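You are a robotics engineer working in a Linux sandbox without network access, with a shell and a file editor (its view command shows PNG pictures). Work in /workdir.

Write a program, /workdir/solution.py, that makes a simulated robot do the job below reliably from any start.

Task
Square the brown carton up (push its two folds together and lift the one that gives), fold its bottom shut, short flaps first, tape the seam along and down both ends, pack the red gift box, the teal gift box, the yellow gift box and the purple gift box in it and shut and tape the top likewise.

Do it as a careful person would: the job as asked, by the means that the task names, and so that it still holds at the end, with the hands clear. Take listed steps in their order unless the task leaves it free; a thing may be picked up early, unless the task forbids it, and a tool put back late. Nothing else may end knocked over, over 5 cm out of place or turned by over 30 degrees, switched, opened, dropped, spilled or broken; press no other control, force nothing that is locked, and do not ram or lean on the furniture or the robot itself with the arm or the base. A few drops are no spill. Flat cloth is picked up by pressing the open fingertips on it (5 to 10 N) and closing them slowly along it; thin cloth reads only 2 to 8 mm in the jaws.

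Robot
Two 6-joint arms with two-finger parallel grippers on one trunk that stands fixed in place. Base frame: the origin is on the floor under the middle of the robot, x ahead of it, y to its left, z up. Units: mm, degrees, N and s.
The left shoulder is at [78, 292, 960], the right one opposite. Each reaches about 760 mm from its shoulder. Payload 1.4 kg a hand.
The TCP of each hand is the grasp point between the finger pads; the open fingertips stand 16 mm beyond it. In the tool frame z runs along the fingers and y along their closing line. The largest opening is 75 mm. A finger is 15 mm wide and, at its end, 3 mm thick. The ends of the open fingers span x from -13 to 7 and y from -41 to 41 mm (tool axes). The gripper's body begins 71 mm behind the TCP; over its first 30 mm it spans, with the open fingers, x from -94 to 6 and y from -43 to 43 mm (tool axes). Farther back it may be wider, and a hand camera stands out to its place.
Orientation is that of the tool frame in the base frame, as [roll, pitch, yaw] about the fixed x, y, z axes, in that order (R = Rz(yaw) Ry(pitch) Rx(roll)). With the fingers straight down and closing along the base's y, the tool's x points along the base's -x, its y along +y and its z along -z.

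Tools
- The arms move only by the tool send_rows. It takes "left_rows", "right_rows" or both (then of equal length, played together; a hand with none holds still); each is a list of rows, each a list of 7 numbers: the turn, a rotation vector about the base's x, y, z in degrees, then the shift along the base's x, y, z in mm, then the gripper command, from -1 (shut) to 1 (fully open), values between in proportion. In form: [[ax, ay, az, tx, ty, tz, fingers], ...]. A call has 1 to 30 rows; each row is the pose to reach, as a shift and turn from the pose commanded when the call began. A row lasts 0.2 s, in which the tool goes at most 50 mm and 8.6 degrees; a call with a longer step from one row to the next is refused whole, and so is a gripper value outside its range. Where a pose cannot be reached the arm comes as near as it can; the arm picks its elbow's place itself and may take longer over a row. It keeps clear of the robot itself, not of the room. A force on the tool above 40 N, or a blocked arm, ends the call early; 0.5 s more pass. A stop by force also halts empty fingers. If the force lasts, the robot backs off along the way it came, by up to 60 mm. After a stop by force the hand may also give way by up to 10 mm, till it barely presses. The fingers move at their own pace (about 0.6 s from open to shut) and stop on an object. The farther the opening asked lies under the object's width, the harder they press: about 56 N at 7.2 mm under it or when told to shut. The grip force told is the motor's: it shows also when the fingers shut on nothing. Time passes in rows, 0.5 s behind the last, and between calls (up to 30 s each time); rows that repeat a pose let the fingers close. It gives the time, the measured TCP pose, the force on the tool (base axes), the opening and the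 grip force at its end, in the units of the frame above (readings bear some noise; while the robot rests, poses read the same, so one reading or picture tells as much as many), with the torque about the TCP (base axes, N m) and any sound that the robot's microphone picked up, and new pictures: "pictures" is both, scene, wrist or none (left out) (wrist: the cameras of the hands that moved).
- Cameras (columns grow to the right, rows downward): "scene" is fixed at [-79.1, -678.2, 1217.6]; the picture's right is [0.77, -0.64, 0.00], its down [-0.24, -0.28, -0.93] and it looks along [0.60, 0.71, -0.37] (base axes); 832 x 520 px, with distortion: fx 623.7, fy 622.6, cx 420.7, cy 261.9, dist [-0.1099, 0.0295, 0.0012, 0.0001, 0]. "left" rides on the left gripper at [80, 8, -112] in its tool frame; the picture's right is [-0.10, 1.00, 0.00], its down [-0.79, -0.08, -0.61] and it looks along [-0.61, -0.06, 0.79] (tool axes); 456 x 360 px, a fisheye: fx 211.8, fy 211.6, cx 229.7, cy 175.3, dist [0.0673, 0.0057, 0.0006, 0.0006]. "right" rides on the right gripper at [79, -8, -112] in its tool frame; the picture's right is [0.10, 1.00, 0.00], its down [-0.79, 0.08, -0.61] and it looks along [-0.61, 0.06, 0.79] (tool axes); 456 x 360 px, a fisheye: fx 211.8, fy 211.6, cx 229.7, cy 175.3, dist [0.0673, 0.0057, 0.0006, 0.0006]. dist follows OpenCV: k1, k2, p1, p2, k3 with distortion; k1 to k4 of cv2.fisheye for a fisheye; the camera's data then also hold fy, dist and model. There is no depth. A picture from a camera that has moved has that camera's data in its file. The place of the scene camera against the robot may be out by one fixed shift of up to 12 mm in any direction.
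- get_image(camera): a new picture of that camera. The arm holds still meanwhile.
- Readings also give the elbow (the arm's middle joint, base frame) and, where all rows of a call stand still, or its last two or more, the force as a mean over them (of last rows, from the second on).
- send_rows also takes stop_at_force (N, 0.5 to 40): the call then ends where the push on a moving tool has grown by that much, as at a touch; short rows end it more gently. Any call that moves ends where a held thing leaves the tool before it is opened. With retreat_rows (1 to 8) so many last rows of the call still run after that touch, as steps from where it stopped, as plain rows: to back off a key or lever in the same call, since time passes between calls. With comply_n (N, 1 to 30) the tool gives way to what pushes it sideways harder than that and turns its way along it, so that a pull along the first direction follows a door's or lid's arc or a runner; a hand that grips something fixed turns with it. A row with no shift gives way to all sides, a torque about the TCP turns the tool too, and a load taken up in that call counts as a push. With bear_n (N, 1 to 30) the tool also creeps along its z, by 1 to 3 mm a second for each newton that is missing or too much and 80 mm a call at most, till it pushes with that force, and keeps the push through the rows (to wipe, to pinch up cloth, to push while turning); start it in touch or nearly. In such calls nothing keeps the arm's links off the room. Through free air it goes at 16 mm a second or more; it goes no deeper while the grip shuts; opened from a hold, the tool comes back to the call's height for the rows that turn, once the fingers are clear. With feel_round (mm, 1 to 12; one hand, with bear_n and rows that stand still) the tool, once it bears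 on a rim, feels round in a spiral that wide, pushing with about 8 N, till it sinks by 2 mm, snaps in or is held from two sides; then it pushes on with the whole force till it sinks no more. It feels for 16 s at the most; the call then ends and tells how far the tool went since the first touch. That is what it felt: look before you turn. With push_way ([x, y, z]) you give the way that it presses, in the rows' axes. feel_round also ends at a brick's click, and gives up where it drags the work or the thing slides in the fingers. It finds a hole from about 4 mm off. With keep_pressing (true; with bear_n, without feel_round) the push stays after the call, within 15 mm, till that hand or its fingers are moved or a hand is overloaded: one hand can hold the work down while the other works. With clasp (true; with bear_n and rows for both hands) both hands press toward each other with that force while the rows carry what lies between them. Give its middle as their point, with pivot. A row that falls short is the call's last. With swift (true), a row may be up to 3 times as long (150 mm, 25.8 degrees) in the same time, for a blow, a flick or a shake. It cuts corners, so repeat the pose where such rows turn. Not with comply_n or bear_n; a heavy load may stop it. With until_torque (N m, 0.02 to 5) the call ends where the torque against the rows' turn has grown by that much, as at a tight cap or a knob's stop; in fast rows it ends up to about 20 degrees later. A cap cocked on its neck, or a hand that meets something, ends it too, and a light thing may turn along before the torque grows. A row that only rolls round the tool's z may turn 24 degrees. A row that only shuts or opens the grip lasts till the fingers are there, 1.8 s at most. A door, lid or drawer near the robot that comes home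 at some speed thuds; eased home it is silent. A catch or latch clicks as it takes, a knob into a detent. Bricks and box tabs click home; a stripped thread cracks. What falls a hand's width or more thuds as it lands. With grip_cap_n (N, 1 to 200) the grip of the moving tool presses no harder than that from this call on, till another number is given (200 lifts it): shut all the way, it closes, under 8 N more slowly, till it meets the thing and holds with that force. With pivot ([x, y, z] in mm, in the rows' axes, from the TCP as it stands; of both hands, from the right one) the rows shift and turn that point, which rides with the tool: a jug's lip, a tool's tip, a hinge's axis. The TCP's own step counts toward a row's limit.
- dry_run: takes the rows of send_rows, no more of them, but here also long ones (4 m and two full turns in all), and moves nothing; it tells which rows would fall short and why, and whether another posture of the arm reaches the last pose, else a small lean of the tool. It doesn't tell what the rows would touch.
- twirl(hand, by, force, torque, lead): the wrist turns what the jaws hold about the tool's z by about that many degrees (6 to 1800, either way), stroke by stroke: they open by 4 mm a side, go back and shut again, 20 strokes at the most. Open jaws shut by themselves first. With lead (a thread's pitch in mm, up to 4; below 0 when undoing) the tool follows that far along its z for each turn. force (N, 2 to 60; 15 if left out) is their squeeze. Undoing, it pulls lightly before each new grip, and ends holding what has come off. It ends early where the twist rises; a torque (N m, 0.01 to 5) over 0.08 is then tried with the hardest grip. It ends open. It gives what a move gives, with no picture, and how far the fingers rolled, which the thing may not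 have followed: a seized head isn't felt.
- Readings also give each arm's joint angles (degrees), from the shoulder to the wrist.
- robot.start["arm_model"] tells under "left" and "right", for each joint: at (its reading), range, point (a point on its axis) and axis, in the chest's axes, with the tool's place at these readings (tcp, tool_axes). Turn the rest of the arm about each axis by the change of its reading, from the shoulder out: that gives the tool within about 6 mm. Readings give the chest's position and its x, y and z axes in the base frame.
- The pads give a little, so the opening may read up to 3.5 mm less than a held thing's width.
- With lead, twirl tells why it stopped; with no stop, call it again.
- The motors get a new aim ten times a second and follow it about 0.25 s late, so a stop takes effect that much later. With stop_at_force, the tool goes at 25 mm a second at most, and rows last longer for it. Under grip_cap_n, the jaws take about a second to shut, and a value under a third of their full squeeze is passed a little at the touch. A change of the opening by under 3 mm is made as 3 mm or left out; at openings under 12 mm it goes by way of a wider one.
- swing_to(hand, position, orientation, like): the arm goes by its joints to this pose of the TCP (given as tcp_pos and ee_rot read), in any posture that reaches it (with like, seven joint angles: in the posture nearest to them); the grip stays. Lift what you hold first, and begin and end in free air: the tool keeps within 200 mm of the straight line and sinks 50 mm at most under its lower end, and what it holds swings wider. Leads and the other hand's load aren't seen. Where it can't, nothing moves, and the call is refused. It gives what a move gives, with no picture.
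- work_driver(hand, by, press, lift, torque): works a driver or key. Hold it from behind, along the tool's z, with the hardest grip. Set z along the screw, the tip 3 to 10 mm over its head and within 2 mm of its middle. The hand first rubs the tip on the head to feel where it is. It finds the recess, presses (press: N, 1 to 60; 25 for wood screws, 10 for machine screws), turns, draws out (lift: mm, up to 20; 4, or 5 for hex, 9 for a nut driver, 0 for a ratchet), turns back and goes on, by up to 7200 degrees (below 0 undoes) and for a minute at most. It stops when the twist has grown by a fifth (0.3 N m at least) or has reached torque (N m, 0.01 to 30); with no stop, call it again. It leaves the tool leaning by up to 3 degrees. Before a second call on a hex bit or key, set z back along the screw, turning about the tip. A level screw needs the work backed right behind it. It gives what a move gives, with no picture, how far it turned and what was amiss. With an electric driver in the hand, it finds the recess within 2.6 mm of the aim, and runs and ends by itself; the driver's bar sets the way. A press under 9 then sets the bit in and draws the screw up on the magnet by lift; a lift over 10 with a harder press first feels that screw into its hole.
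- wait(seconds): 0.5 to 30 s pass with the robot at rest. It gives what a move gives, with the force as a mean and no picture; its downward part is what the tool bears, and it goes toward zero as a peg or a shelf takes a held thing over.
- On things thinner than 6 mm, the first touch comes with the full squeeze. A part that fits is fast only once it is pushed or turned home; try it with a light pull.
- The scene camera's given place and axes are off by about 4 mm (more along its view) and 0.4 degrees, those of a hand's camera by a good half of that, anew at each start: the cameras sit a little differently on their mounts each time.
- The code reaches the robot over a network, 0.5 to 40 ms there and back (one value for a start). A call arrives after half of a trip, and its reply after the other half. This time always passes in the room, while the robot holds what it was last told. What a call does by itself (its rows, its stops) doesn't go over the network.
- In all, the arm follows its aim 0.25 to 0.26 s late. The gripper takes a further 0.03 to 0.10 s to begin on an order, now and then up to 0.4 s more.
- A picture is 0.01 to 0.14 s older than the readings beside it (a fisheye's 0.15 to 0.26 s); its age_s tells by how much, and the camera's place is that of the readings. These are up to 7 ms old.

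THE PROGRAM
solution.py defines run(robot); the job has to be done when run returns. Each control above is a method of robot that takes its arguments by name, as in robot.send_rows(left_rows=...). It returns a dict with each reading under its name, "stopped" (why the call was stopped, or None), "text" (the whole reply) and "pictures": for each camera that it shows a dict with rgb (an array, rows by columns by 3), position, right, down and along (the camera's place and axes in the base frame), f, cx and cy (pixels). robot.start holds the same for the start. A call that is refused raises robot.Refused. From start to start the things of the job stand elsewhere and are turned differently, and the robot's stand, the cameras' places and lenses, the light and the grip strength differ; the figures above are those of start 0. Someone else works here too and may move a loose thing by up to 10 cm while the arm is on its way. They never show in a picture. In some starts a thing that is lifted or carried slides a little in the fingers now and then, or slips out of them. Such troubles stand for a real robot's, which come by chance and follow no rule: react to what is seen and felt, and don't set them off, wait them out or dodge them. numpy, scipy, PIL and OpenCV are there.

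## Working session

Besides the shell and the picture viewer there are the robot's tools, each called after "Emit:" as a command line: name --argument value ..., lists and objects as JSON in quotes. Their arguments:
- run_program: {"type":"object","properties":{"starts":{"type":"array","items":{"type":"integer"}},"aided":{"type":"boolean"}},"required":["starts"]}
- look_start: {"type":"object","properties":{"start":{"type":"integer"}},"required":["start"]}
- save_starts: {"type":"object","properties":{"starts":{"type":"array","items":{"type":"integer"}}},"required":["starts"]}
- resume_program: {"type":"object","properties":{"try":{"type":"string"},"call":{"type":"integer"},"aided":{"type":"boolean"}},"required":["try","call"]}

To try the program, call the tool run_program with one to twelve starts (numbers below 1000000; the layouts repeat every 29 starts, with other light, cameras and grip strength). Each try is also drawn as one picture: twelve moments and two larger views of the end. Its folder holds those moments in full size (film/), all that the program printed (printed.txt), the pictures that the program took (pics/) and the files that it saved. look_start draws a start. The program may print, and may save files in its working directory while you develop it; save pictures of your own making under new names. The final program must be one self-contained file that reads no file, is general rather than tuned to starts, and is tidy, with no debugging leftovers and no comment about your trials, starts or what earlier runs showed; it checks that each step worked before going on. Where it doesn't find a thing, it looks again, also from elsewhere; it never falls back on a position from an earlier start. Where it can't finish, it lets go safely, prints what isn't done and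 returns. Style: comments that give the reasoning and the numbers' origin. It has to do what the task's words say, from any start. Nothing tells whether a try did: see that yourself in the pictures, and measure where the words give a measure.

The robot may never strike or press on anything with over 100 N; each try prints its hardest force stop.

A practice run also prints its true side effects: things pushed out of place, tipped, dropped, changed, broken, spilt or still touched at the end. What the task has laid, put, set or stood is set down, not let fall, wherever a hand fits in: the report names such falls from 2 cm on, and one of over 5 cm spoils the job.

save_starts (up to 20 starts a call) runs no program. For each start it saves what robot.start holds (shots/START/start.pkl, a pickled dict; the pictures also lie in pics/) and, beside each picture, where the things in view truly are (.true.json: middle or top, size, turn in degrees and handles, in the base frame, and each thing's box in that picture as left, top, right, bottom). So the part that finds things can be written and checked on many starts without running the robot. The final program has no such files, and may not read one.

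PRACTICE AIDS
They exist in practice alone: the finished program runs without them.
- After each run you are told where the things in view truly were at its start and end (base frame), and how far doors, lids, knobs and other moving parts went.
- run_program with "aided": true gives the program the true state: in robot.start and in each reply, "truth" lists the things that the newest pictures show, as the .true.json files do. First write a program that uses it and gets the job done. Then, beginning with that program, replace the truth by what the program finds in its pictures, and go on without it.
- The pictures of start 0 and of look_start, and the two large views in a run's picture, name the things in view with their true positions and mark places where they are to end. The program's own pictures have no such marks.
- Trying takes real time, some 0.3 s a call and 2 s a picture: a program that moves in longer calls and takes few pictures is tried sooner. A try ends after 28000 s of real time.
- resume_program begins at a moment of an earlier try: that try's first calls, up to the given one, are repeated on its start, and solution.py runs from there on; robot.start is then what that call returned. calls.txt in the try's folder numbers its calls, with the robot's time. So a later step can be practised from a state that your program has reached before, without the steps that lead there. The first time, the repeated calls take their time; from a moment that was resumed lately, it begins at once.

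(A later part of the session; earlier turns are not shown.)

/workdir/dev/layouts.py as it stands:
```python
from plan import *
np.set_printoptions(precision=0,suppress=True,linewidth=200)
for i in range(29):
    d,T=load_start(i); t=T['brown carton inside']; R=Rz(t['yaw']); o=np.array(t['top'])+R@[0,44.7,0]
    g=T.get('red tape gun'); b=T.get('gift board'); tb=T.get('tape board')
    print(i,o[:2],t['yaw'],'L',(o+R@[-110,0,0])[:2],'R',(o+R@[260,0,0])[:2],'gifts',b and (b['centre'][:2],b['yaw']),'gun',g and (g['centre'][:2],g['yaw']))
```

```bash
cd /workdir; ls; ls dev; cat solution.py
```

```text
dev
pics
runs
shots
solution.py
start0
__pycache__
base.py
cal_13.pkl
cal_20.pkl
calfit.py
calfit2.py
crop.py
gs.py
gunkin.py
kin.py
layouts.py
m0.png
m1.png
m2.png
mont.py
plan.py
rig0.py
rig1.py
s.sh
states
truecam.py
z.png
import sys; sys.path.insert(0,'/workdir/dev')
from rig1 import *
def run(robot):
    g=Rig1(robot,20); g.n0=18; o=np.array([402.43,-151.05,0]); Rc=Rz(-83.6); W=lambda u,v,z:o+Rc@[u,v,z]
    g.T.update(load_start(20)[1]); O=obstacles(g.T,(460,-529,-10))
    RL=frame((.4,-.5,-1),(-1,0,0)); RR=frame((.2,.1,-1),(-1,0,0))
    g.joint(left=tip(W(-50,-20,800),RL,-1),right=tip(W(200,-20,800),RR,-1))
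    g.go(left=tip(W(-50,-20,749),RL,-1,-5*Z),right=tip(W(200,-20,752),RR,-1,-5*Z),step=10)
    o=o+[85,-5,0]
    g.go(left=tip(W(-50,-20,749),RL,-1,-5*Z+[2,0,0]),right=tip(W(200,-20,752),RR,-1,-5*Z+[2,0,0]),step=8)
    g.go(left=tip(W(-50,-20,749),RL,-1),right=tip(W(200,-20,752),RR,-1),step=8)
    g.go(left=tip(W(-50,-20,820),RL,-1),right=tip(W(200,-20,820),RR,-1),step=15); g.look('scene')
    o,Rc=carton_pose(g); U=Rc[:,0]; V=Rc[:,1]; say(o,U); g.loc=lambda p:Rc.T@(p-o)
    arc=lambda a,v=-35,out=0:W(110+(150+out)*cosd(a),v,743.5+(150+out)*sind(a))
    pt=np.array([0,-37.5,16]); g.point=dict(g.point,right=pt); tr=lambda p,R,*a:(p-R@pt,R,*a)
    RR=frame(Rc@(-.65,.2,-1),-V); RL=frame(Rc@(.2,.4,-1),-U); RL2=frame(Rc@(.2,1,-1),-U)
    g.joint(left=tip(W(15,-140,790),RL,-1),right=tr(W(270,-35,820),RR,1))
    g.settle(1,left=tip(W(15,-140,770),RL,-1),right=tr(W(270,-35,800),RR,1))
    g.go(left=tip(W(15,-140,750),RL,-1),right=tr(W(270,-35,741),RR,1),step=10,hold=2)
    g.go(left=tip(W(15,-119,750),RL,-1),step=4)
    g.go(left=tip(W(15,-119,743),RL,-1,-3*Z),step=3)
    g.go(left=tip(W(15,-119,743),RL,-1,-9*Z),step=5)
    g.go(right=tr(W(252,-35,740),RR,1,-3*U),step=4)
    for a in (15,40,60,80,95,105,115):
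        g.go(right=tr(arc(a,out=-8)-4*Z*cosd(a),RR,1,-1.5*(U*sind(a)-Z*cosd(a))),step=5,hold=2)
        if a==15: g.go(left=[tip(W(15,-119,743),R,-1,-9*Z) for R in turns(RL,RL2,6)],step=5)
        g.look('right')
    g.look('scene')
    for a in (100,85,70):
        g.go(right=tr(arc(a,out=-8)-4*Z*cosd(a),RR,1),step=8,hold=2); g.look('right')
    g.go(right=tr(arc(70,out=-8)+[0,-30,50],RR,1),left=tip(W(15,-150,790),RL2,-1),step=10); g.look('scene')
    g.dump()
```

```bash
cd /workdir/dev; cat base.py kin.py rig0.py rig1.py plan.py
```

```text
import numpy as np, cv2, json, pickle
from scipy.spatial.transform import Rotation as Rot
def Rx(a): a=np.radians(a); c,s=np.cos(a),np.sin(a); return np.array([[1,0,0],[0,c,-s],[0,s,c]])
def Ry(a): a=np.radians(a); c,s=np.cos(a),np.sin(a); return np.array([[c,0,s],[0,1,0],[-s,0,c]])
def Rz(a): a=np.radians(a); c,s=np.cos(a),np.sin(a); return np.array([[c,-s,0],[s,c,0],[0,0,1]])
def rpy(e): return Rz(e[2])@Ry(e[1])@Rx(e[0])
def camR(c):
    R=np.array([c['right'],c['down'],c['along']],float).T
    u,_,v=np.linalg.svd(R); return u@v
def project(c,P,R=None,p=None):
    R=camR(c) if R is None else R; p=np.array(c['position']) if p is None else p
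    X=(np.asarray(P,float)-p)@R; d=c['dist']
    if c['model']=='fisheye':
        r=np.hypot(X[...,0],X[...,1])+1e-9; t=np.arctan2(r,X[...,2]); t2=t*t
        s=t*(1+t2*(d[0]+t2*(d[1]+t2*(d[2]+t2*d[3]))))/r
        x,y=X[...,0]*s,X[...,1]*s
    else:
        a,b=X[...,0]/X[...,2],X[...,1]/X[...,2]; r2=a*a+b*b; k=1+r2*(d[0]+r2*(d[1]+r2*d[4]))
        x=a*k+2*d[2]*a*b+d[3]*(r2+2*a*a); y=b*k+d[2]*(r2+2*b*b)+2*d[3]*a*b
    return np.stack([c['f']*x+c['cx'],c['fy']*y+c['cy']],-1)
def rays(c,uv,R=None):
    R=camR(c) if R is None else R
    uv=np.asarray(uv,float); x=(uv[...,0]-c['cx'])/c['f']; y=(uv[...,1]-c['cy'])/c['fy']; d=c['dist']
    if c['model']=='fisheye':
        td=np.hypot(x,y)+1e-9; t=td.copy()
        for _ in range(12):
            t2=t*t; t=td/(1+t2*(d[0]+t2*(d[1]+t2*(d[2]+t2*d[3]))))
        v=np.stack([x/td*np.sin(t),y/td*np.sin(t),np.cos(t)],-1)
    else:
        a,b=x.copy(),y.copy()
        for _ in range(10):
            r2=a*a+b*b; k=1+r2*(d[0]+r2*(d[1]+r2*d[4]))
            a,b=(x-2*d[2]*a*b-d[3]*(r2+2*a*a))/k,(y-d[2]*(r2+2*b*b)-2*d[3]*a*b)/k
        v=np.stack([a,b,np.ones_like(a)],-1); v/=np.linalg.norm(v,axis=-1,keepdims=True)
    return v@R.T
def on_plane(c,uv,z,R=None,p=None):
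    p=np.array(c['position']) if p is None else p
    v=rays(c,uv,R); return p+v*((z-p[2])/v[...,2])[...,None]
def ortho(c,z,x0,x1,y0,y1,s=1.0,img=None):
    "top view: image up = +x, left = +y"
    xs=np.arange(x1,x0,-1/s); ys=np.arange(y1,y0,-1/s)
    P=np.stack(np.broadcast_arrays(xs[:,None],ys[None,:],z),-1)
    uv=project(c,P).astype(np.float32)
    return cv2.remap(c['rgb'] if img is None else img,uv[...,0],uv[...,1],cv2.INTER_CUBIC)
def load_start(i):
    d=pickle.load(open(f'/workdir/shots/{i}/start.pkl','rb')); T={}
    for c in ['scene','left','right']:
        for t in json.load(open(f'/workdir/shots/{i}/pics/000_{c}.true.json'))['things']: T[t['name']]=t
    return d,T
def load_pic(path):
    c=json.load(open(path[:-4]+'.json')); c['rgb']=cv2.imread(path)[...,::-1].copy(); return c
def save(name,rgb): cv2.imwrite('/workdir/dev/'+name,np.ascontiguousarray(rgb[...,::-1]))
from base import *
SIDE={'left':-1,'right':1}
QLO=np.array([-148,-88,2,-88,2,-118.]); QHI=np.array([173,118,175,88,178,118.])
TCP=np.array([44.,0,166.])
def chain(h,q):
    s=SIDE[h]; R=Rz(s*q[0]); p=np.array([60,-300*s,960.]); P=[p]; A=[s*R[:,2]]
    p=p+R@[20.26,0,0]; P.append(p); A.append(R[:,1])
    R=R@Ry(q[1]); p=p+R@[0,0,264]; P.append(p); A.append(R[:,1])
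    R=R@Ry(q[2]); p=p+R@[-60,0,245]; P.append(p); A.append(R[:,1])
    R=R@Ry(q[3]); p=p+R@[.25,0,74.26]; P.append(p); A.append(s*R[:,0])
    R=R@Rx(s*(q[4]-90))@Rz(s*q[5]); P.append(p); A.append(s*R[:,2])
    return np.array(P),np.array(A),p+R@TCP,R
def fk(h,q): return chain(h,q)[2:]
def ik(h,p,R):
    s=SIDE[h]; c=np.asarray(p)-R@TCP-[60,-300*s,960.]
    a=np.degrees(np.arctan2(c[1],c[0])); M=Rz(-a)@R
    b=-np.degrees(np.arcsin(np.clip(M[1,2],-1,1))); t=np.degrees(np.arctan2(M[0,2],M[2,2])); g=np.degrees(np.arctan2(M[1,0],M[1,1]))
    t=(t+70)%360-70
    w=Rz(-a)@c-Ry(t)@[.25,0,74.26]-[20.26,0,0]; d=np.hypot(w[0],w[2]); l1,l2=264,np.hypot(60,245)
    ce=(d*d-l1*l1-l2*l2)/(2*l1*l2)
    e=np.arccos(np.clip(ce,-1,1)); q2=np.degrees(np.arctan2(w[0],w[2])-np.arctan2(l2*np.sin(e),l1+l2*np.cos(e)))
    q3=np.degrees(e+np.arctan2(60,245))
    q=np.array([s*a,q2,q3,t-q2-q3,90+s*b,s*g])
    return q,min((q-QLO).min(),(QHI-q).min(),(l1+l2-d)/2)
def joints(r,h): return np.array(r[h+'_joint angles'])[[0,1,3,4,5,6]]
DOWN=np.diag([-1.,1,-1])
def rv(R): return Rot.from_matrix(R).as_rotvec(degrees=True)
def ex(v): return Rot.from_rotvec(v,degrees=True).as_matrix()
def frame(z,x):
    z=np.array(z,float); z/=np.linalg.norm(z); x=np.array(x,float); x-=z*(x@z); x/=np.linalg.norm(x)
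    return np.array([x,np.cross(z,x),z]).T
from kin import *
import time
np.set_printoptions(precision=1,suppress=True,linewidth=200)
class Rig:
    def __init__(s,robot):
        s.robot=robot; s.r=robot.start; s.log=[robot.start]; s.T={}; s.note(robot.start)
        s.cmd={h:s.read(h) for h in SIDE}; s.g={h:(-1 if s.r[h+'_grip_force']>10 else min(1,max(-1,s.r[h+'_opening']/37.5-1))) for h in SIDE}
    def note(s,r):
        for t in r.get('truth',[]): s.T[t['name']]=t
    def read(s,h): return np.array(s.r[h+'_tcp_pos']),rpy(s.r[h+'_ee_rot'])
    def move(s,step=30,turn=7,hold=1,pictures='none',**kw):
        paths={h:kw.pop(h) for h in SIDE if h in kw}
        paths={h:(v if isinstance(v,list) else [v]) for h,v in paths.items()}
        N=max(len(v) for v in paths.values()); seq={h:[] for h in paths}; cur={h:(*s.cmd[h],s.g[h]) for h in paths}
        for k in range(N):
            nx={}
            for h,v in paths.items():
                w=v[min(k,len(v)-1)]; nx[h]=(np.array(w[0],float),w[1],w[2] if len(w)>2 else cur[h][2])
            n=max(1,*[int(np.ceil(max(np.linalg.norm(nx[h][0]-cur[h][0])/step,np.linalg.norm(rv(nx[h][1]@cur[h][1].T))/turn))) for h in paths])
            for h in paths:
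                a,b=cur[h],nx[h]; w=rv(b[1]@a[1].T)
                seq[h]+=[(a[0]+(b[0]-a[0])*f,ex(w*f)@a[1],b[2]) for f in np.arange(1,n+1)/n]
            cur=nx
        for h in seq: seq[h]+=[seq[h][-1]]*hold
        n=len(seq[h])
        for i in range(0,n,30):
            args={h+'_rows':[[*rv(R@s.cmd[h][1].T).tolist(),*(p-s.cmd[h][0]).tolist(),float(g)] for p,R,g in seq[h][i:i+30]] for h in seq}
            r=s.robot.send_rows(**args,pictures=pictures if i+30>=n else 'none',**kw); s.r=r; s.note(r); s.log.append(r)
            for h in seq:
                e=seq[h][min(i+30,n)-1]; s.cmd[h]=e[:2]; s.g[h]=e[2]
            for k in r:
                if 'out of reach' in k: s.dump(); raise Exception(k+r[k])
            if r['stopped']:
                print('STOPPED',r['stopped'])
                for h in seq: s.cmd[h]=s.read(h)
                break
        s.keep()
        return r
    def key(s): return '/workdir/dev/states/'+'_'.join(map(str,[s.r['clock'],*s.r['right_tcp_pos'],*s.r['left_tcp_pos']]))
    def keep(s): pickle.dump((s.cmd,s.g,getattr(s,'corr',None)),open(s.key(),'wb'))
    def dump(s): pickle.dump(s.log,open('log.pkl','wb'))
import os
os.environ['OMP_NUM_THREADS']=os.environ['OPENBLAS_NUM_THREADS']='1'
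from rig0 import *
import calfit
from scipy.optimize import least_squares
_out=None
KP=np.array([80,80,80,10,10,10.])
I=lambda v:'('+','.join(str(int(round(x))) for x in v)+')'
def say(*a):
    global _out
    if _out is None: _out=open('say.txt','w')
    print(*a,file=_out,flush=True)
class Rig1(Rig):
    gun=False; n0=0; point={'left':np.array([0,0,16.]),'right':np.array([0,0,16.])}
    def loc(s,p): return p
    def at(s,h): p,R=s.pose(h); return p+R@s.point[h]
    def force(s,h):
        q=joints(s.r,h); P,A,pt,Rt=chain(h,q); J=np.cross(A,pt+Rt@s.point[h]-P)/1000; w=1/np.array([.7,.7,.7,.06,.06,.06]); tau=np.radians(ik(h,*s.cmd[h])[0]-q)*KP
        return np.linalg.lstsq(J*w[:,None],tau*w,rcond=None)[0]
    "true-frame rig, calibrated against the truth"
    def __init__(s,robot,tag):
        s.cal={h:np.zeros(15) for h in SIDE}; s.corr={h:np.zeros(6) for h in SIDE}; s.calfile=f'/workdir/dev/cal_{tag}.pkl'
        super().__init__(robot)
        if os.path.exists(s.calfile): s.cal=pickle.load(open(s.calfile,'rb'))
        if os.path.exists(s.key()): s.cmd,s.g,s.corr=pickle.load(open(s.key(),'rb')); say('state restored')
        s.aim={h:s.pose(h) for h in SIDE}
    def to_true(s,h,p,R):
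        x=s.cal[h]; p,R=fk(h,ik(h,p,R)[0]+x[:6]); return p+x[12:15],R
    def to_read(s,h,p,R,F=None):
        x=s.cal[h]; q,m=ik(h,np.array(p,float)-x[12:15],R)
        if F is not None:
            P,A,pt,Rt=chain(h,q); at=pt+Rt@s.point[h]; q=q+np.degrees(np.cross(A,at-P)@np.array(F,float)/1000/KP)
        q=q-x[:6]+s.corr[h]
        m=min(m,(q-QLO).min(),(QHI-q).min())
        if m<1: raise Exception(f'unreachable {h} {np.array(p)} {q} {m}')
        return fk(h,q)
    def pose(s,h): return s.to_true(h,*s.read(h))
    def go(s,**kw):
        for h in SIDE:
            if h in kw:
                v=kw[h] if isinstance(kw[h],list) else [kw[h]]
                kw[h]=[(*s.to_read(h,w[0],w[1],*w[3:]),*w[2:3]) for w in v]
        r=s.move(**kw)
        s.aim={h:s.to_true(h,*s.cmd[h]) for h in SIDE}
        say(len(s.log)-1+s.n0,r['clock'],*[f"{h[0]}{I(s.loc(s.at(h)))} F{s.force(h).round(1)} o{r[h+'_opening']:.0f}" for h in SIDE if h in kw],r['stopped'] or '',[l for l in r['text'].split('\n') if 'sound' in l or 'heard' in l] or '')
        return r
    def joint(s,pictures='none',hold=1,**kw):
        "free move, straight in joint space"
        P={}
        for h,w in kw.items():
            s.corr[h]=np.zeros(6)
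            a=ik(h,*s.cmd[h])[0]; b=ik(h,*s.to_read(h,w[0],w[1]))[0]; P[h]=(a,b,w[2:])
        n=max(2,*[int(max(abs(b-a).max()/6,np.linalg.norm(fk(h,a)[0]-fk(h,b)[0])/25))+1 for h,(a,b,_) in P.items()])
        return s.go(**{h:[(*s.to_true(h,*fk(h,a+(b-a)*k/n)),*e) for k in range(1,n+1)] for h,(a,b,e) in P.items()},step=45,turn=8,pictures=pictures,hold=hold)
    def settle(s,n=2,**kw):
        for k in range(n):
            for h,w in kw.items(): s.corr[h]=s.corr[h]+.9*(ik(h,w[0]-s.cal[h][12:15],w[1])[0]-s.cal[h][:6]-ik(h,*s.read(h))[0])
            s.go(**kw)
    def look(s,*cams):
        for c in cams or ('scene','left','right'):
            r=s.robot.get_image(camera=c); s.note(r); s.log.append(r)
        s.state(r)
    def state(s,r):
        say('   ',' '.join(sorted(''.join(w[0] for w in t['name'].split()[2:]).upper().replace('F','f',0)+(f"={t['now']}" if 'now' in t else f"{np.array(t.get('centre',t.get('top'))).astype(int)}y{t.get('yaw')}t{t.get('tilt')}") for t in r.get('truth',[]) if ('carton' in t['name'] and 'inside' not in t['name']) or ('gun' in t['name'] and s.gun))))
    def carton0(s):
        T={n:np.array(t.get('pivot',t.get('centre',t.get('top')))) for n,t in s.T.items()}
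        d=T['brown carton back bottom flap']-T['brown carton front bottom flap']+T['brown carton back wall']-T['brown carton left wall']
        R=Rz(np.degrees(np.arctan2(d[1],d[0]))); return T['brown carton inside']*[1,1,0],R
    def calibrate(s):
        o,Rc=s.carton0(); C=o+Rc@[75,45,750]
        P,D=calfit.samples(calfit.OUT); P=P@Rc.T+o; D=D@Rc.T
        rng=np.random.default_rng(1)
        for h,other in (('right','left'),('left','right')):
            sg=SIDE[h]; s.move(**{other:([300,380*sg,1000],DOWN)}); V=[]
            while len(V)<7:
                R=Rz(rng.uniform(-60,60))@Ry(rng.uniform(-35,15))@Rx(rng.uniform(-30,30))@DOWN@Rz(rng.uniform(-70,70))
                look=R@[-.4,0,.92]; cam=C-look*rng.uniform(270,380)
                p=cam-R@[79,0,-112]; q,m=ik(h,p,R)
                if m<4 or p[2]<850 or cam[2]<880 or p[0]>620 or q[2]>135: continue
                a=s.cmd[h]; w=rv(R@a[1].T)
                if min(ik(h,a[0]+(p-a[0])*f,ex(w*f)@a[1])[1] for f in np.linspace(.1,1,10))<1: continue
                r=s.move(**{h:(p,R)},pictures='wrist',hold=3); c=r['pictures'][h]; pt,Rt=s.read(h)
                _,_,(Pp,m,n,e)=calfit.fit(c,P,D,camR(c),np.array(c['position']))
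                V.append((joints(r,h),c,Pp,m,n,Rt.T@camR(c),Rt.T@(c['position']-pt)))
            def res(x):
                out=[]
                for q,c,Pp,m,n,Rc_,pc in V:
                    p,R=fk(h,q+x[:6]); p=p+x[12:15]
                    out.append(((project(c,Pp,R@Rc_@ex(x[9:12]),p+R@(pc+x[6:9]))-m)*n).sum(1))
                return np.r_[np.concatenate(out),x/np.r_[[4]*6,[1.5]*3,[.25]*3,[15]*3]*3]
            r=least_squares(res,np.zeros(15),loss='soft_l1',f_scale=.5); s.cal[h]=r.x; say(h,r.x,np.median(abs(r.fun)))
            s.move(**{h:([300,-300*sg,1000],DOWN)})
        pickle.dump(s.cal,open(s.calfile,'wb'))
TIP=np.array([0,0,16.])
def tip(p,R,*g): return (np.array(p,float)-R@TIP,R,*g)
def view(g,h,target,look,dist,pix=(230,110),zmin=830,pictures='wrist'):
    look=np.array(look,float); look/=np.linalg.norm(look); cam=np.array(target)-look*dist; best=(-1e9,)
    c=g.log[0]['pictures'][h]; r0=g.log[0]; Rt=rpy(r0[h+'_ee_rot']); pc=Rt.T@(c['position']-np.array(r0[h+'_tcp_pos']))
    for px in (pix,(150,130),(310,130),(230,60),(230,160)):
        v=Rt.T@rays(c,np.array(px,float))
        for a in range(0,360,10):
            R=ex(look*a)@frame(look,(-1,0.01,-.5))@frame(v,(1,0,0)).T; p=cam-R@pc; m=ik(h,p,R)[1]
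            sc=min(m,12)-abs((a+180)%360-180)/20-(0 if px==pix else 4)
            if p[2]>zmin and m>5 and sc>best[0]: best=(sc,p,R)
    if len(best)==1: say('no view',target,look); return
    return g.joint(**{h:best[1:]},pictures=pictures,hold=3)
from plan import *
Z=np.array([0,0,1.])
def obstacles(T,gun=None,skip=()):
    O=[Box((700,0,640),np.eye(3),(1000,3000,200),'table'),Box((50,0,865),np.eye(3),(250,870,90),'plate'),Box((400,530,1000),np.eye(3),(2000,200,2000),'wall')]
    for n,t in T.items():
        if ('gift' in n or 'board' in n) and n not in skip and 'size' in t and 'centre' in t: O.append(Box(t['centre'],Rz(t['yaw']),t['size'],n))
    if gun is not None:
        c,R=np.array([*gun[:2],777.]),Rz(gun[2])
        O+=[Box(c+R@[-94,-16,0],R,(118,24,36),'handle'),Box(c+R@[125,-40,0],R,(60,50,58),'head')]+[Box(c+R@[20,6,0],R@Rz(a),(100,48,58),'roll') for a in (0,45,90,135)]
    return O
def other_body(g,h):
    p,R=g.aim[h]; return body(h,p,R,0)[:2]
CAMP={'left':np.array([80,8,-112.]),'right':np.array([79,-8,-112.])}
def view(g,h,target,look,dist,O=None,pictures='wrist',up=45):
    "camera at target-look*dist, target about `up` deg above the picture's middle"
    look=unit(look); cam=np.array(target)-look*dist; ax=np.array([np.sin(np.radians(up-37.5)),0,np.cos(np.radians(up-37.5))])
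    R,*e=choose(h,[cam],lambda G:ang(G@ax,look)**2/100,O or obstacles({}),opening=75,point=CAMP[h],skip=0,want=25)
    if e[1]<10 or e[2]<3: say('no view',target,look,e); return
    p,R0=g.pose(h)
    if p[2]<880: g.go(**{h:(p+[0,0,880-p[2]],R0)})
    q=cam-R@CAMP[h]
    if q[2]<880: 
        try: g.joint(**{h:(q+[0,0,880-q[2]],R)})
        except Exception: return
    return g.joint(**{h:(q,R)},pictures=pictures,hold=3)
def carton_pose(g):
    "front wall centre and its axes, from the truth"
    T={n[13:]:np.array(t.get('pivot',t.get('centre',t.get('top')))) for n,t in g.T.items() if 'carton' in n}; t=g.T['brown carton inside']
    R=Rz(t['yaw']); return np.array([*t['top'][:2],0])+R@[0,44.7,0],R
def turns(Ra,Rb,n): w=rv(Rb@Ra.T); return [ex(w*k/n)@Ra for k in range(1,n+1)]
sind=lambda a:np.sin(np.radians(a)); cosd=lambda a:np.cos(np.radians(a))
from kin import *
def unit(v): v=np.array(v,float); return v/np.linalg.norm(v,axis=-1,keepdims=True)
def ikv(h,p,R):
    "vectorised ik: joints, margin (deg), and the elbow / J4 / J5 places"
    s=SIDE[h]; base=np.array([60,-300*s,960.]); c=p-R@TCP-base
    a=np.arctan2(c[...,1],c[...,0]); ca,sa=np.cos(a),np.sin(a)
    M0=ca[...,None]*R[...,0,:]+sa[...,None]*R[...,1,:]; M1=ca[...,None]*R[...,1,:]-sa[...,None]*R[...,0,:]
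    b=-np.arcsin(np.clip(M1[...,2],-1,1)); t=(np.arctan2(M0[...,2],R[...,2,2])+1.2)%(2*np.pi)-1.2; g=np.arctan2(M1[...,0],M1[...,1])
    wx=np.hypot(c[...,0],c[...,1])-74.26*np.sin(t)-.25*np.cos(t)-20.26; wz=c[...,2]-74.26*np.cos(t)+.25*np.sin(t)
    d=np.hypot(wx,wz); l1,l2=264,np.hypot(60,245); e=np.arccos(np.clip((d*d-l1*l1-l2*l2)/(2*l1*l2),-1,1))
    q2=np.arctan2(wx,wz)-np.arctan2(l2*np.sin(e),l1+l2*np.cos(e)); q3=e+np.arctan2(60,245)
    q=np.degrees(np.stack([s*a,q2,q3,t-q2-q3,np.pi/2+s*b,s*g],-1))
    m=np.minimum(np.minimum(q-QLO,QHI-q).min(-1),(l1+l2-d)/2)
    at=lambda r,z:base+np.stack([ca*r,sa*r,z],-1)
    return q,m,(at(20.26+l1*np.sin(q2),l1*np.cos(q2)),at(20.26+wx,wz),base+c,np.stack([ca*np.cos(t),sa*np.cos(t),-np.sin(t)],-1))
def hand_balls(h,opening):
    B=[]
    for z,x0,t in ((13,0,3),(4,-3,5),(-6,-8,7),(-16,-15,10),(-30,-32,16),(-45,-55,22),(-60,-80,26)):
        r=max(t/2,3); xs=np.linspace(x0,6-r,max(1,int((6-r-x0)/max(r*1.3,7))+1+(z<10)))
        B+=[(x,s*(opening/2+t/2),z,r) for x in xs for s in (-1,1)]
    B+=[(x,y,-86,16) for x in (-79,-56,-32,-9) for y in (-30,0,30)]
    B+=[(-44,0,z,32) for z in (-115,-140,-166)]+[(5,0,-130,12),(30,0,-135,12),(55,0,-135,12),(86,-8*SIDE[h],-120,22)]
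    return np.array(B,float)
def body(h,p,R,opening,held=None):
    "balls (centres, radii) of hand and forearm for one or many poses; also joints and margin"
    q,m,(el,j4,j5,ax)=ikv(h,p,R); B=hand_balls(h,opening)
    if held is not None: B=np.vstack([B,held])
    C=p[...,None,:]+np.einsum('...ij,kj->...ki',R,B[:,:3])
    arm=np.stack([j5-ax*72,j5-ax*40,(j5+j4)/2,j4]+[j4+(el-j4)*f for f in (.2,.4,.6,.8,1)],-2)
    return np.concatenate([C,arm],-2),np.r_[B[:,3],35,33,33,36,[34]*4,42],q,m
class Box:
    def __init__(s,c,R,size,name=''): s.c=np.array(c,float); s.R=R; s.h=np.array(size,float)/2; s.name=name
    def dist(s,P):
        d=np.abs((P-s.c)@s.R)-s.h; return np.linalg.norm(np.maximum(d,0),axis=-1)+np.minimum(d.max(-1),0)
def clearance(C,r,obst,skip=0):
    out=np.full(C.shape[:-2],1e3)
    for o in obst: out=np.minimum(out,(o.dist(C[...,skip:,:])-r[skip:]).min(-1))
    return out
def _grid():
    k=np.arange(900)+.5; z=-1+k/900*1.25; a=k*2.39996; Z=np.c_[np.sqrt(1-z*z)*np.cos(a),np.sqrt(1-z*z)*np.sin(a),z]
    return np.array([frame(v,(-1,0,-1.01))@Rz(g) for v in Z for g in range(0,360,12)])
GRID=_grid()
TIP=np.array([0,0,16.])
def choose(h,path,prefer,obst=(),opening=0,point=TIP,skip=10,want=12,other=None,keep=1500,verbose=None):
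    """path: points, or (point, turn) pairs. prefer(R)->cost. returns best orientation, cost, clearance, margin"""
    path=[w if isinstance(w,tuple) else (w,np.eye(3)) for w in path]; G=GRID
    for rnd in range(2):
        cost=prefer(G); marg=np.full(len(G),99.)
        for p,T in path: R=T@G; marg=np.minimum(marg,ikv(h,p-R@point,R)[1])
        cost=cost+np.maximum(0,14-marg)**2/20+1e3*(marg<5); i=np.argsort(cost)[:keep]; G,cost,marg=G[i],cost[i],marg[i]; cl=np.full(len(G),99.)
        for p,T in path:
            R=T@G; C,r,_,_=body(h,p-R@point,R,opening); cl=np.minimum(cl,clearance(C,r,obst,skip))
            if other is not None: cl=np.minimum(cl,(np.linalg.norm(C[:,::2,None]-other[0][::2],axis=-1)-r[::2,None]-other[1][::2]).min((1,2))-10)
        cost=cost+np.maximum(0,want-cl)**2/10; k=cost.argmin(); best=(G[k],cost[k],cl[k],marg[k])
        G=Rot.from_rotvec(np.random.default_rng(0).normal(0,4,(300,3))*(np.arange(300)>0)[:,None],degrees=True).as_matrix()@G[k]
    return best
def ang(a,b): return np.degrees(np.arccos(np.clip((a*unit(b)).sum(-1),-1,1)))
```

View /workdir/start0/pics/000_scene.png

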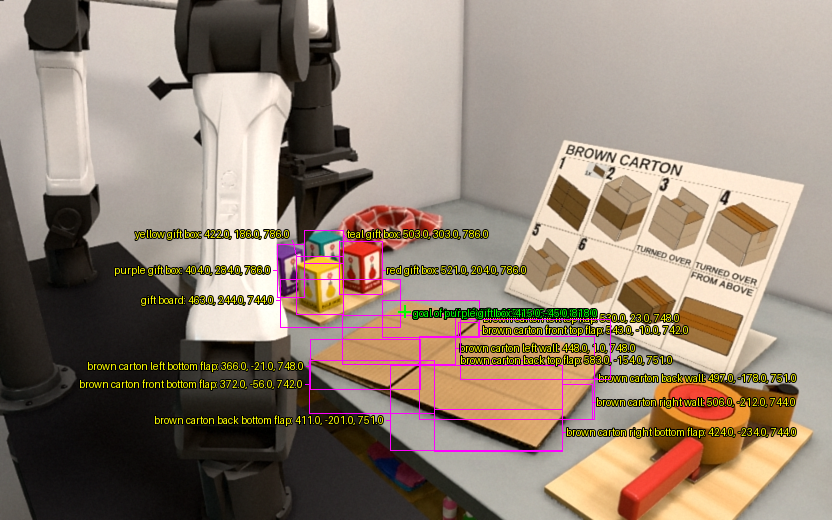

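```bash
cd /workdir; cat runs/021_start20/say.txt; cat runs/021_start20/calls.txt | cut -c1-150 | tail -12; python3 dev/layouts.py; cat dev/mont.py dev/s.sh
```

```text
19 59.0 l(377,-101,802) F[ 0.9 -1.2 -1.9] o0 r(406,-354,804) F[ 0.4  0.1 -2.2] o0  
20 61.5 l(368,-90,751) F[  2.8  -5.1 -11.9] o0 r(399,-352,753) F[ 0.9  0.2 -6.5] o0  
21 64.8 l(454,-105,750) F[ 3.8 -1.6 -7.4] o0 r(489,-365,755) F[ 2.7  1.4 -6.5] o0  
22 66.3 l(460,-110,755) F[ 1.4 -1.1 -2.4] o0 r(490,-361,756) F[ 0.4  0.4 -1.9] o0  
23 68.0 l(461,-109,813) F[0.4 1.1 1.4] o0 r(489,-360,817) F[-0.1  0.   0.9] o0  
    BBF=0.0 BTF=0.0 BW=178.0 FBF=0.1 LBF=0.0 LTF=0.0 LW=2.0 RBF=-0.0 RTF=-0.0 RW=2.0 [ 482 -167  742]y-82.0t0
[ 482.26 -166.78    0.  ] [ 0.14 -0.99  0.  ]
13 36.5 s send_rows
14 39.0 s send_rows
15 41.9 s send_rows
16 45.6 s send_rows
17 50.2 s send_rows
18 54.7 s send_rows
19 59.0 s send_rows
20 61.5 s send_rows
21 64.8 s send_rows
22 66.3 s send_rows
23 68.0 s send_rows
24 68.0 s get_image
0 [458. -33.] -75.0 L [430.  73.] R [ 525. -285.] gifts ([463.0, 244.0], 100.0) gun None
1 [ 517. -143.] -78.0 L [494. -35.] R [ 571. -397.] gifts ([441.0, 140.0], 91.0) gun None
2 [ 497. -145.] -74.0 L [467. -39.] R [ 569. -395.] gifts ([479.0, 135.0], 98.0) gun None
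3 [ 475. -135.] -106.0 L [505. -30.] R [ 403. -385.] gifts None gun None
4 [ 533. -133.] -92.0 L [537. -23.] R [ 524. -392.] gifts ([570.0, 115.0], 99.0) gun None
5 [ 467. -108.] -94.0 L [474.   2.] R [ 448. -367.] gifts ([444.0, 154.0], -159.0) gun None
6 [490. -94.] -101.0 L [511.  14.] R [ 440. -349.] gifts ([466.0, 196.0], 160.0) gun None
7 [ 429. -137.] -68.0 L [388. -35.] R [ 527. -378.] gifts ([484.0, 120.0], -85.0) gun None
8 [ 484. -125.] -108.0 L [518. -20.] R [ 403. -372.] gifts None gun None
9 [ 506. -203.] -90.0 L [506. -93.] R [ 506. -463.] gifts ([490.0, 176.0], 165.0) gun None
10 [ 502. -110.] -85.0 L [492.  -1.] R [ 524. -369.] gifts ([520.0, 120.0], -90.0) gun None
11 [ 530. -138.] -100.0 L [549. -29.] R [ 485. -394.] gifts ([537.0, 110.0], 7.0) gun None
12 [ 403. -191.] -79.0 L [382. -83.] R [ 452. -447.] gifts ([430.0, 52.0], 0.0) gun None
13 [ 520. -165.] -90.0 L [520. -55.] R [ 520. -425.] gifts ([521.0, 99.0], 105.0) gun None
14 [ 515. -168.] -94.0 L [522. -58.] R [ 496. -427.] gifts ([539.0, 137.0], -88.0) gun None
15 [ 494. -191.] -90.0 L [494. -81.] R [ 494. -451.] gifts ([527.0, 75.0], -90.0) gun None
16 [436. -85.] -77.0 L [411.  22.] R [ 494. -338.] gifts ([503.0, 158.0], -4.0) gun None
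17 [ 497. -142.] -91.0 L [499. -32.] R [ 492. -402.] gifts ([518.0, 91.0], -4.0) gun None
18 [512. -90.] -83.0 L [499.  20.] R [ 544. -348.] gifts ([594.0, 189.0], -103.0) gun None
19 [444. -87.] -79.0 L [423.  21.] R [ 493. -343.] gifts ([489.0, 195.0], 102.0) gun None
20 [ 402. -151.] -84.0 L [391. -42.] R [ 430. -410.] gifts ([439.0, 123.0], 86.0) gun None
21 [ 460. -104.] -11.0 L [352. -83.] R [ 715. -154.] gifts ([463.0, 163.0], 70.0) gun None
22 [ 509. -125.] -106.0 L [539. -20.] R [ 437. -375.] gifts ([482.0, 161.0], 162.0) gun None
23 [ 481. -176.] -78.0 L [458. -68.] R [ 535. -430.] gifts ([448.0, 104.0], 172.0) gun None
24 [ 464. -165.] -86.0 L [456. -55.] R [ 482. -424.] gifts ([489.0, 92.0], 16.0) gun None
25 [ 556. -129.] -114.0 L [601. -29.] R [ 450. -367.] gifts ([505.0, 180.0], -4.0) gun None
26 [472. -68.] -69.0 L [432.  35.] R [ 565. -311.] gifts ([475.0, 200.0], 9.0) gun None
27 [ 457. -163.] -61.0 L [404. -67.] R [ 583. -391.] gifts ([509.0, 129.0], 169.0) gun None
28 [ 463. -123.] -90.0 L [463. -13.] R [ 463. -383.] gifts ([407.0, 151.0], 175.0) gun None
import sys,glob,cv2,numpy as np,os
# usage: mont.py RUN cam(s)|film [from] [to] [cols] [width]
run=sorted(glob.glob('/workdir/runs/*'))[-1] if sys.argv[1]=='L' else glob.glob(f'/workdir/runs/{int(sys.argv[1]):03d}_*')[0]
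cams=sys.argv[2].split(','); a=int(sys.argv[3]) if len(sys.argv)>3 else 0; b=int(sys.argv[4]) if len(sys.argv)>4 else 9999
cols=int(sys.argv[5]) if len(sys.argv)>5 else 4; W=int(sys.argv[6]) if len(sys.argv)>6 else 456
fs=sorted(glob.glob(run+'/film/*.png')) if cams==['film'] else [f for f in sorted(glob.glob(run+'/pics/*.png')) if os.path.basename(f)[:-4].split('_')[1] in cams]
fs=[f for f in fs if a<=int(os.path.basename(f).split('_')[0])<=b]
H=int(W*(.79 if 'scene' not in cams and cams!=['film'] else .66)); ims=[]
for f in fs:
    im=cv2.imread(f); k=min(W/im.shape[1],H/im.shape[0]); im=cv2.resize(im,None,fx=k,fy=k,interpolation=cv2.INTER_AREA if k<1 else cv2.INTER_CUBIC)[:H,:W]
    if os.environ.get('GAMMA'): im=(255*(im/255.)**float(os.environ['GAMMA'])).astype(np.uint8)
    o=np.zeros((H,W,3),np.uint8); o[:im.shape[0],:im.shape[1]]=im; cv2.putText(o,os.path.basename(f)[:-4],(3,15),0,.5,(0,255,0),1); ims.append(o)
while len(ims)%cols: ims.append(np.zeros_like(ims[0]))
cv2.imwrite('/workdir/dev/z.png',np.vstack([np.hstack(ims[k:k+cols]) for k in range(0,len(ims),cols)])); print(run,len(fs))
cat $(ls -d /workdir/runs/* | tail -1)/say.txt | sed -E 's/ ?[A-Z]{3}=-?0\.[0-9]//g; s/ ?(BW|LW)=[0-9.]+//g' | uniq
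```

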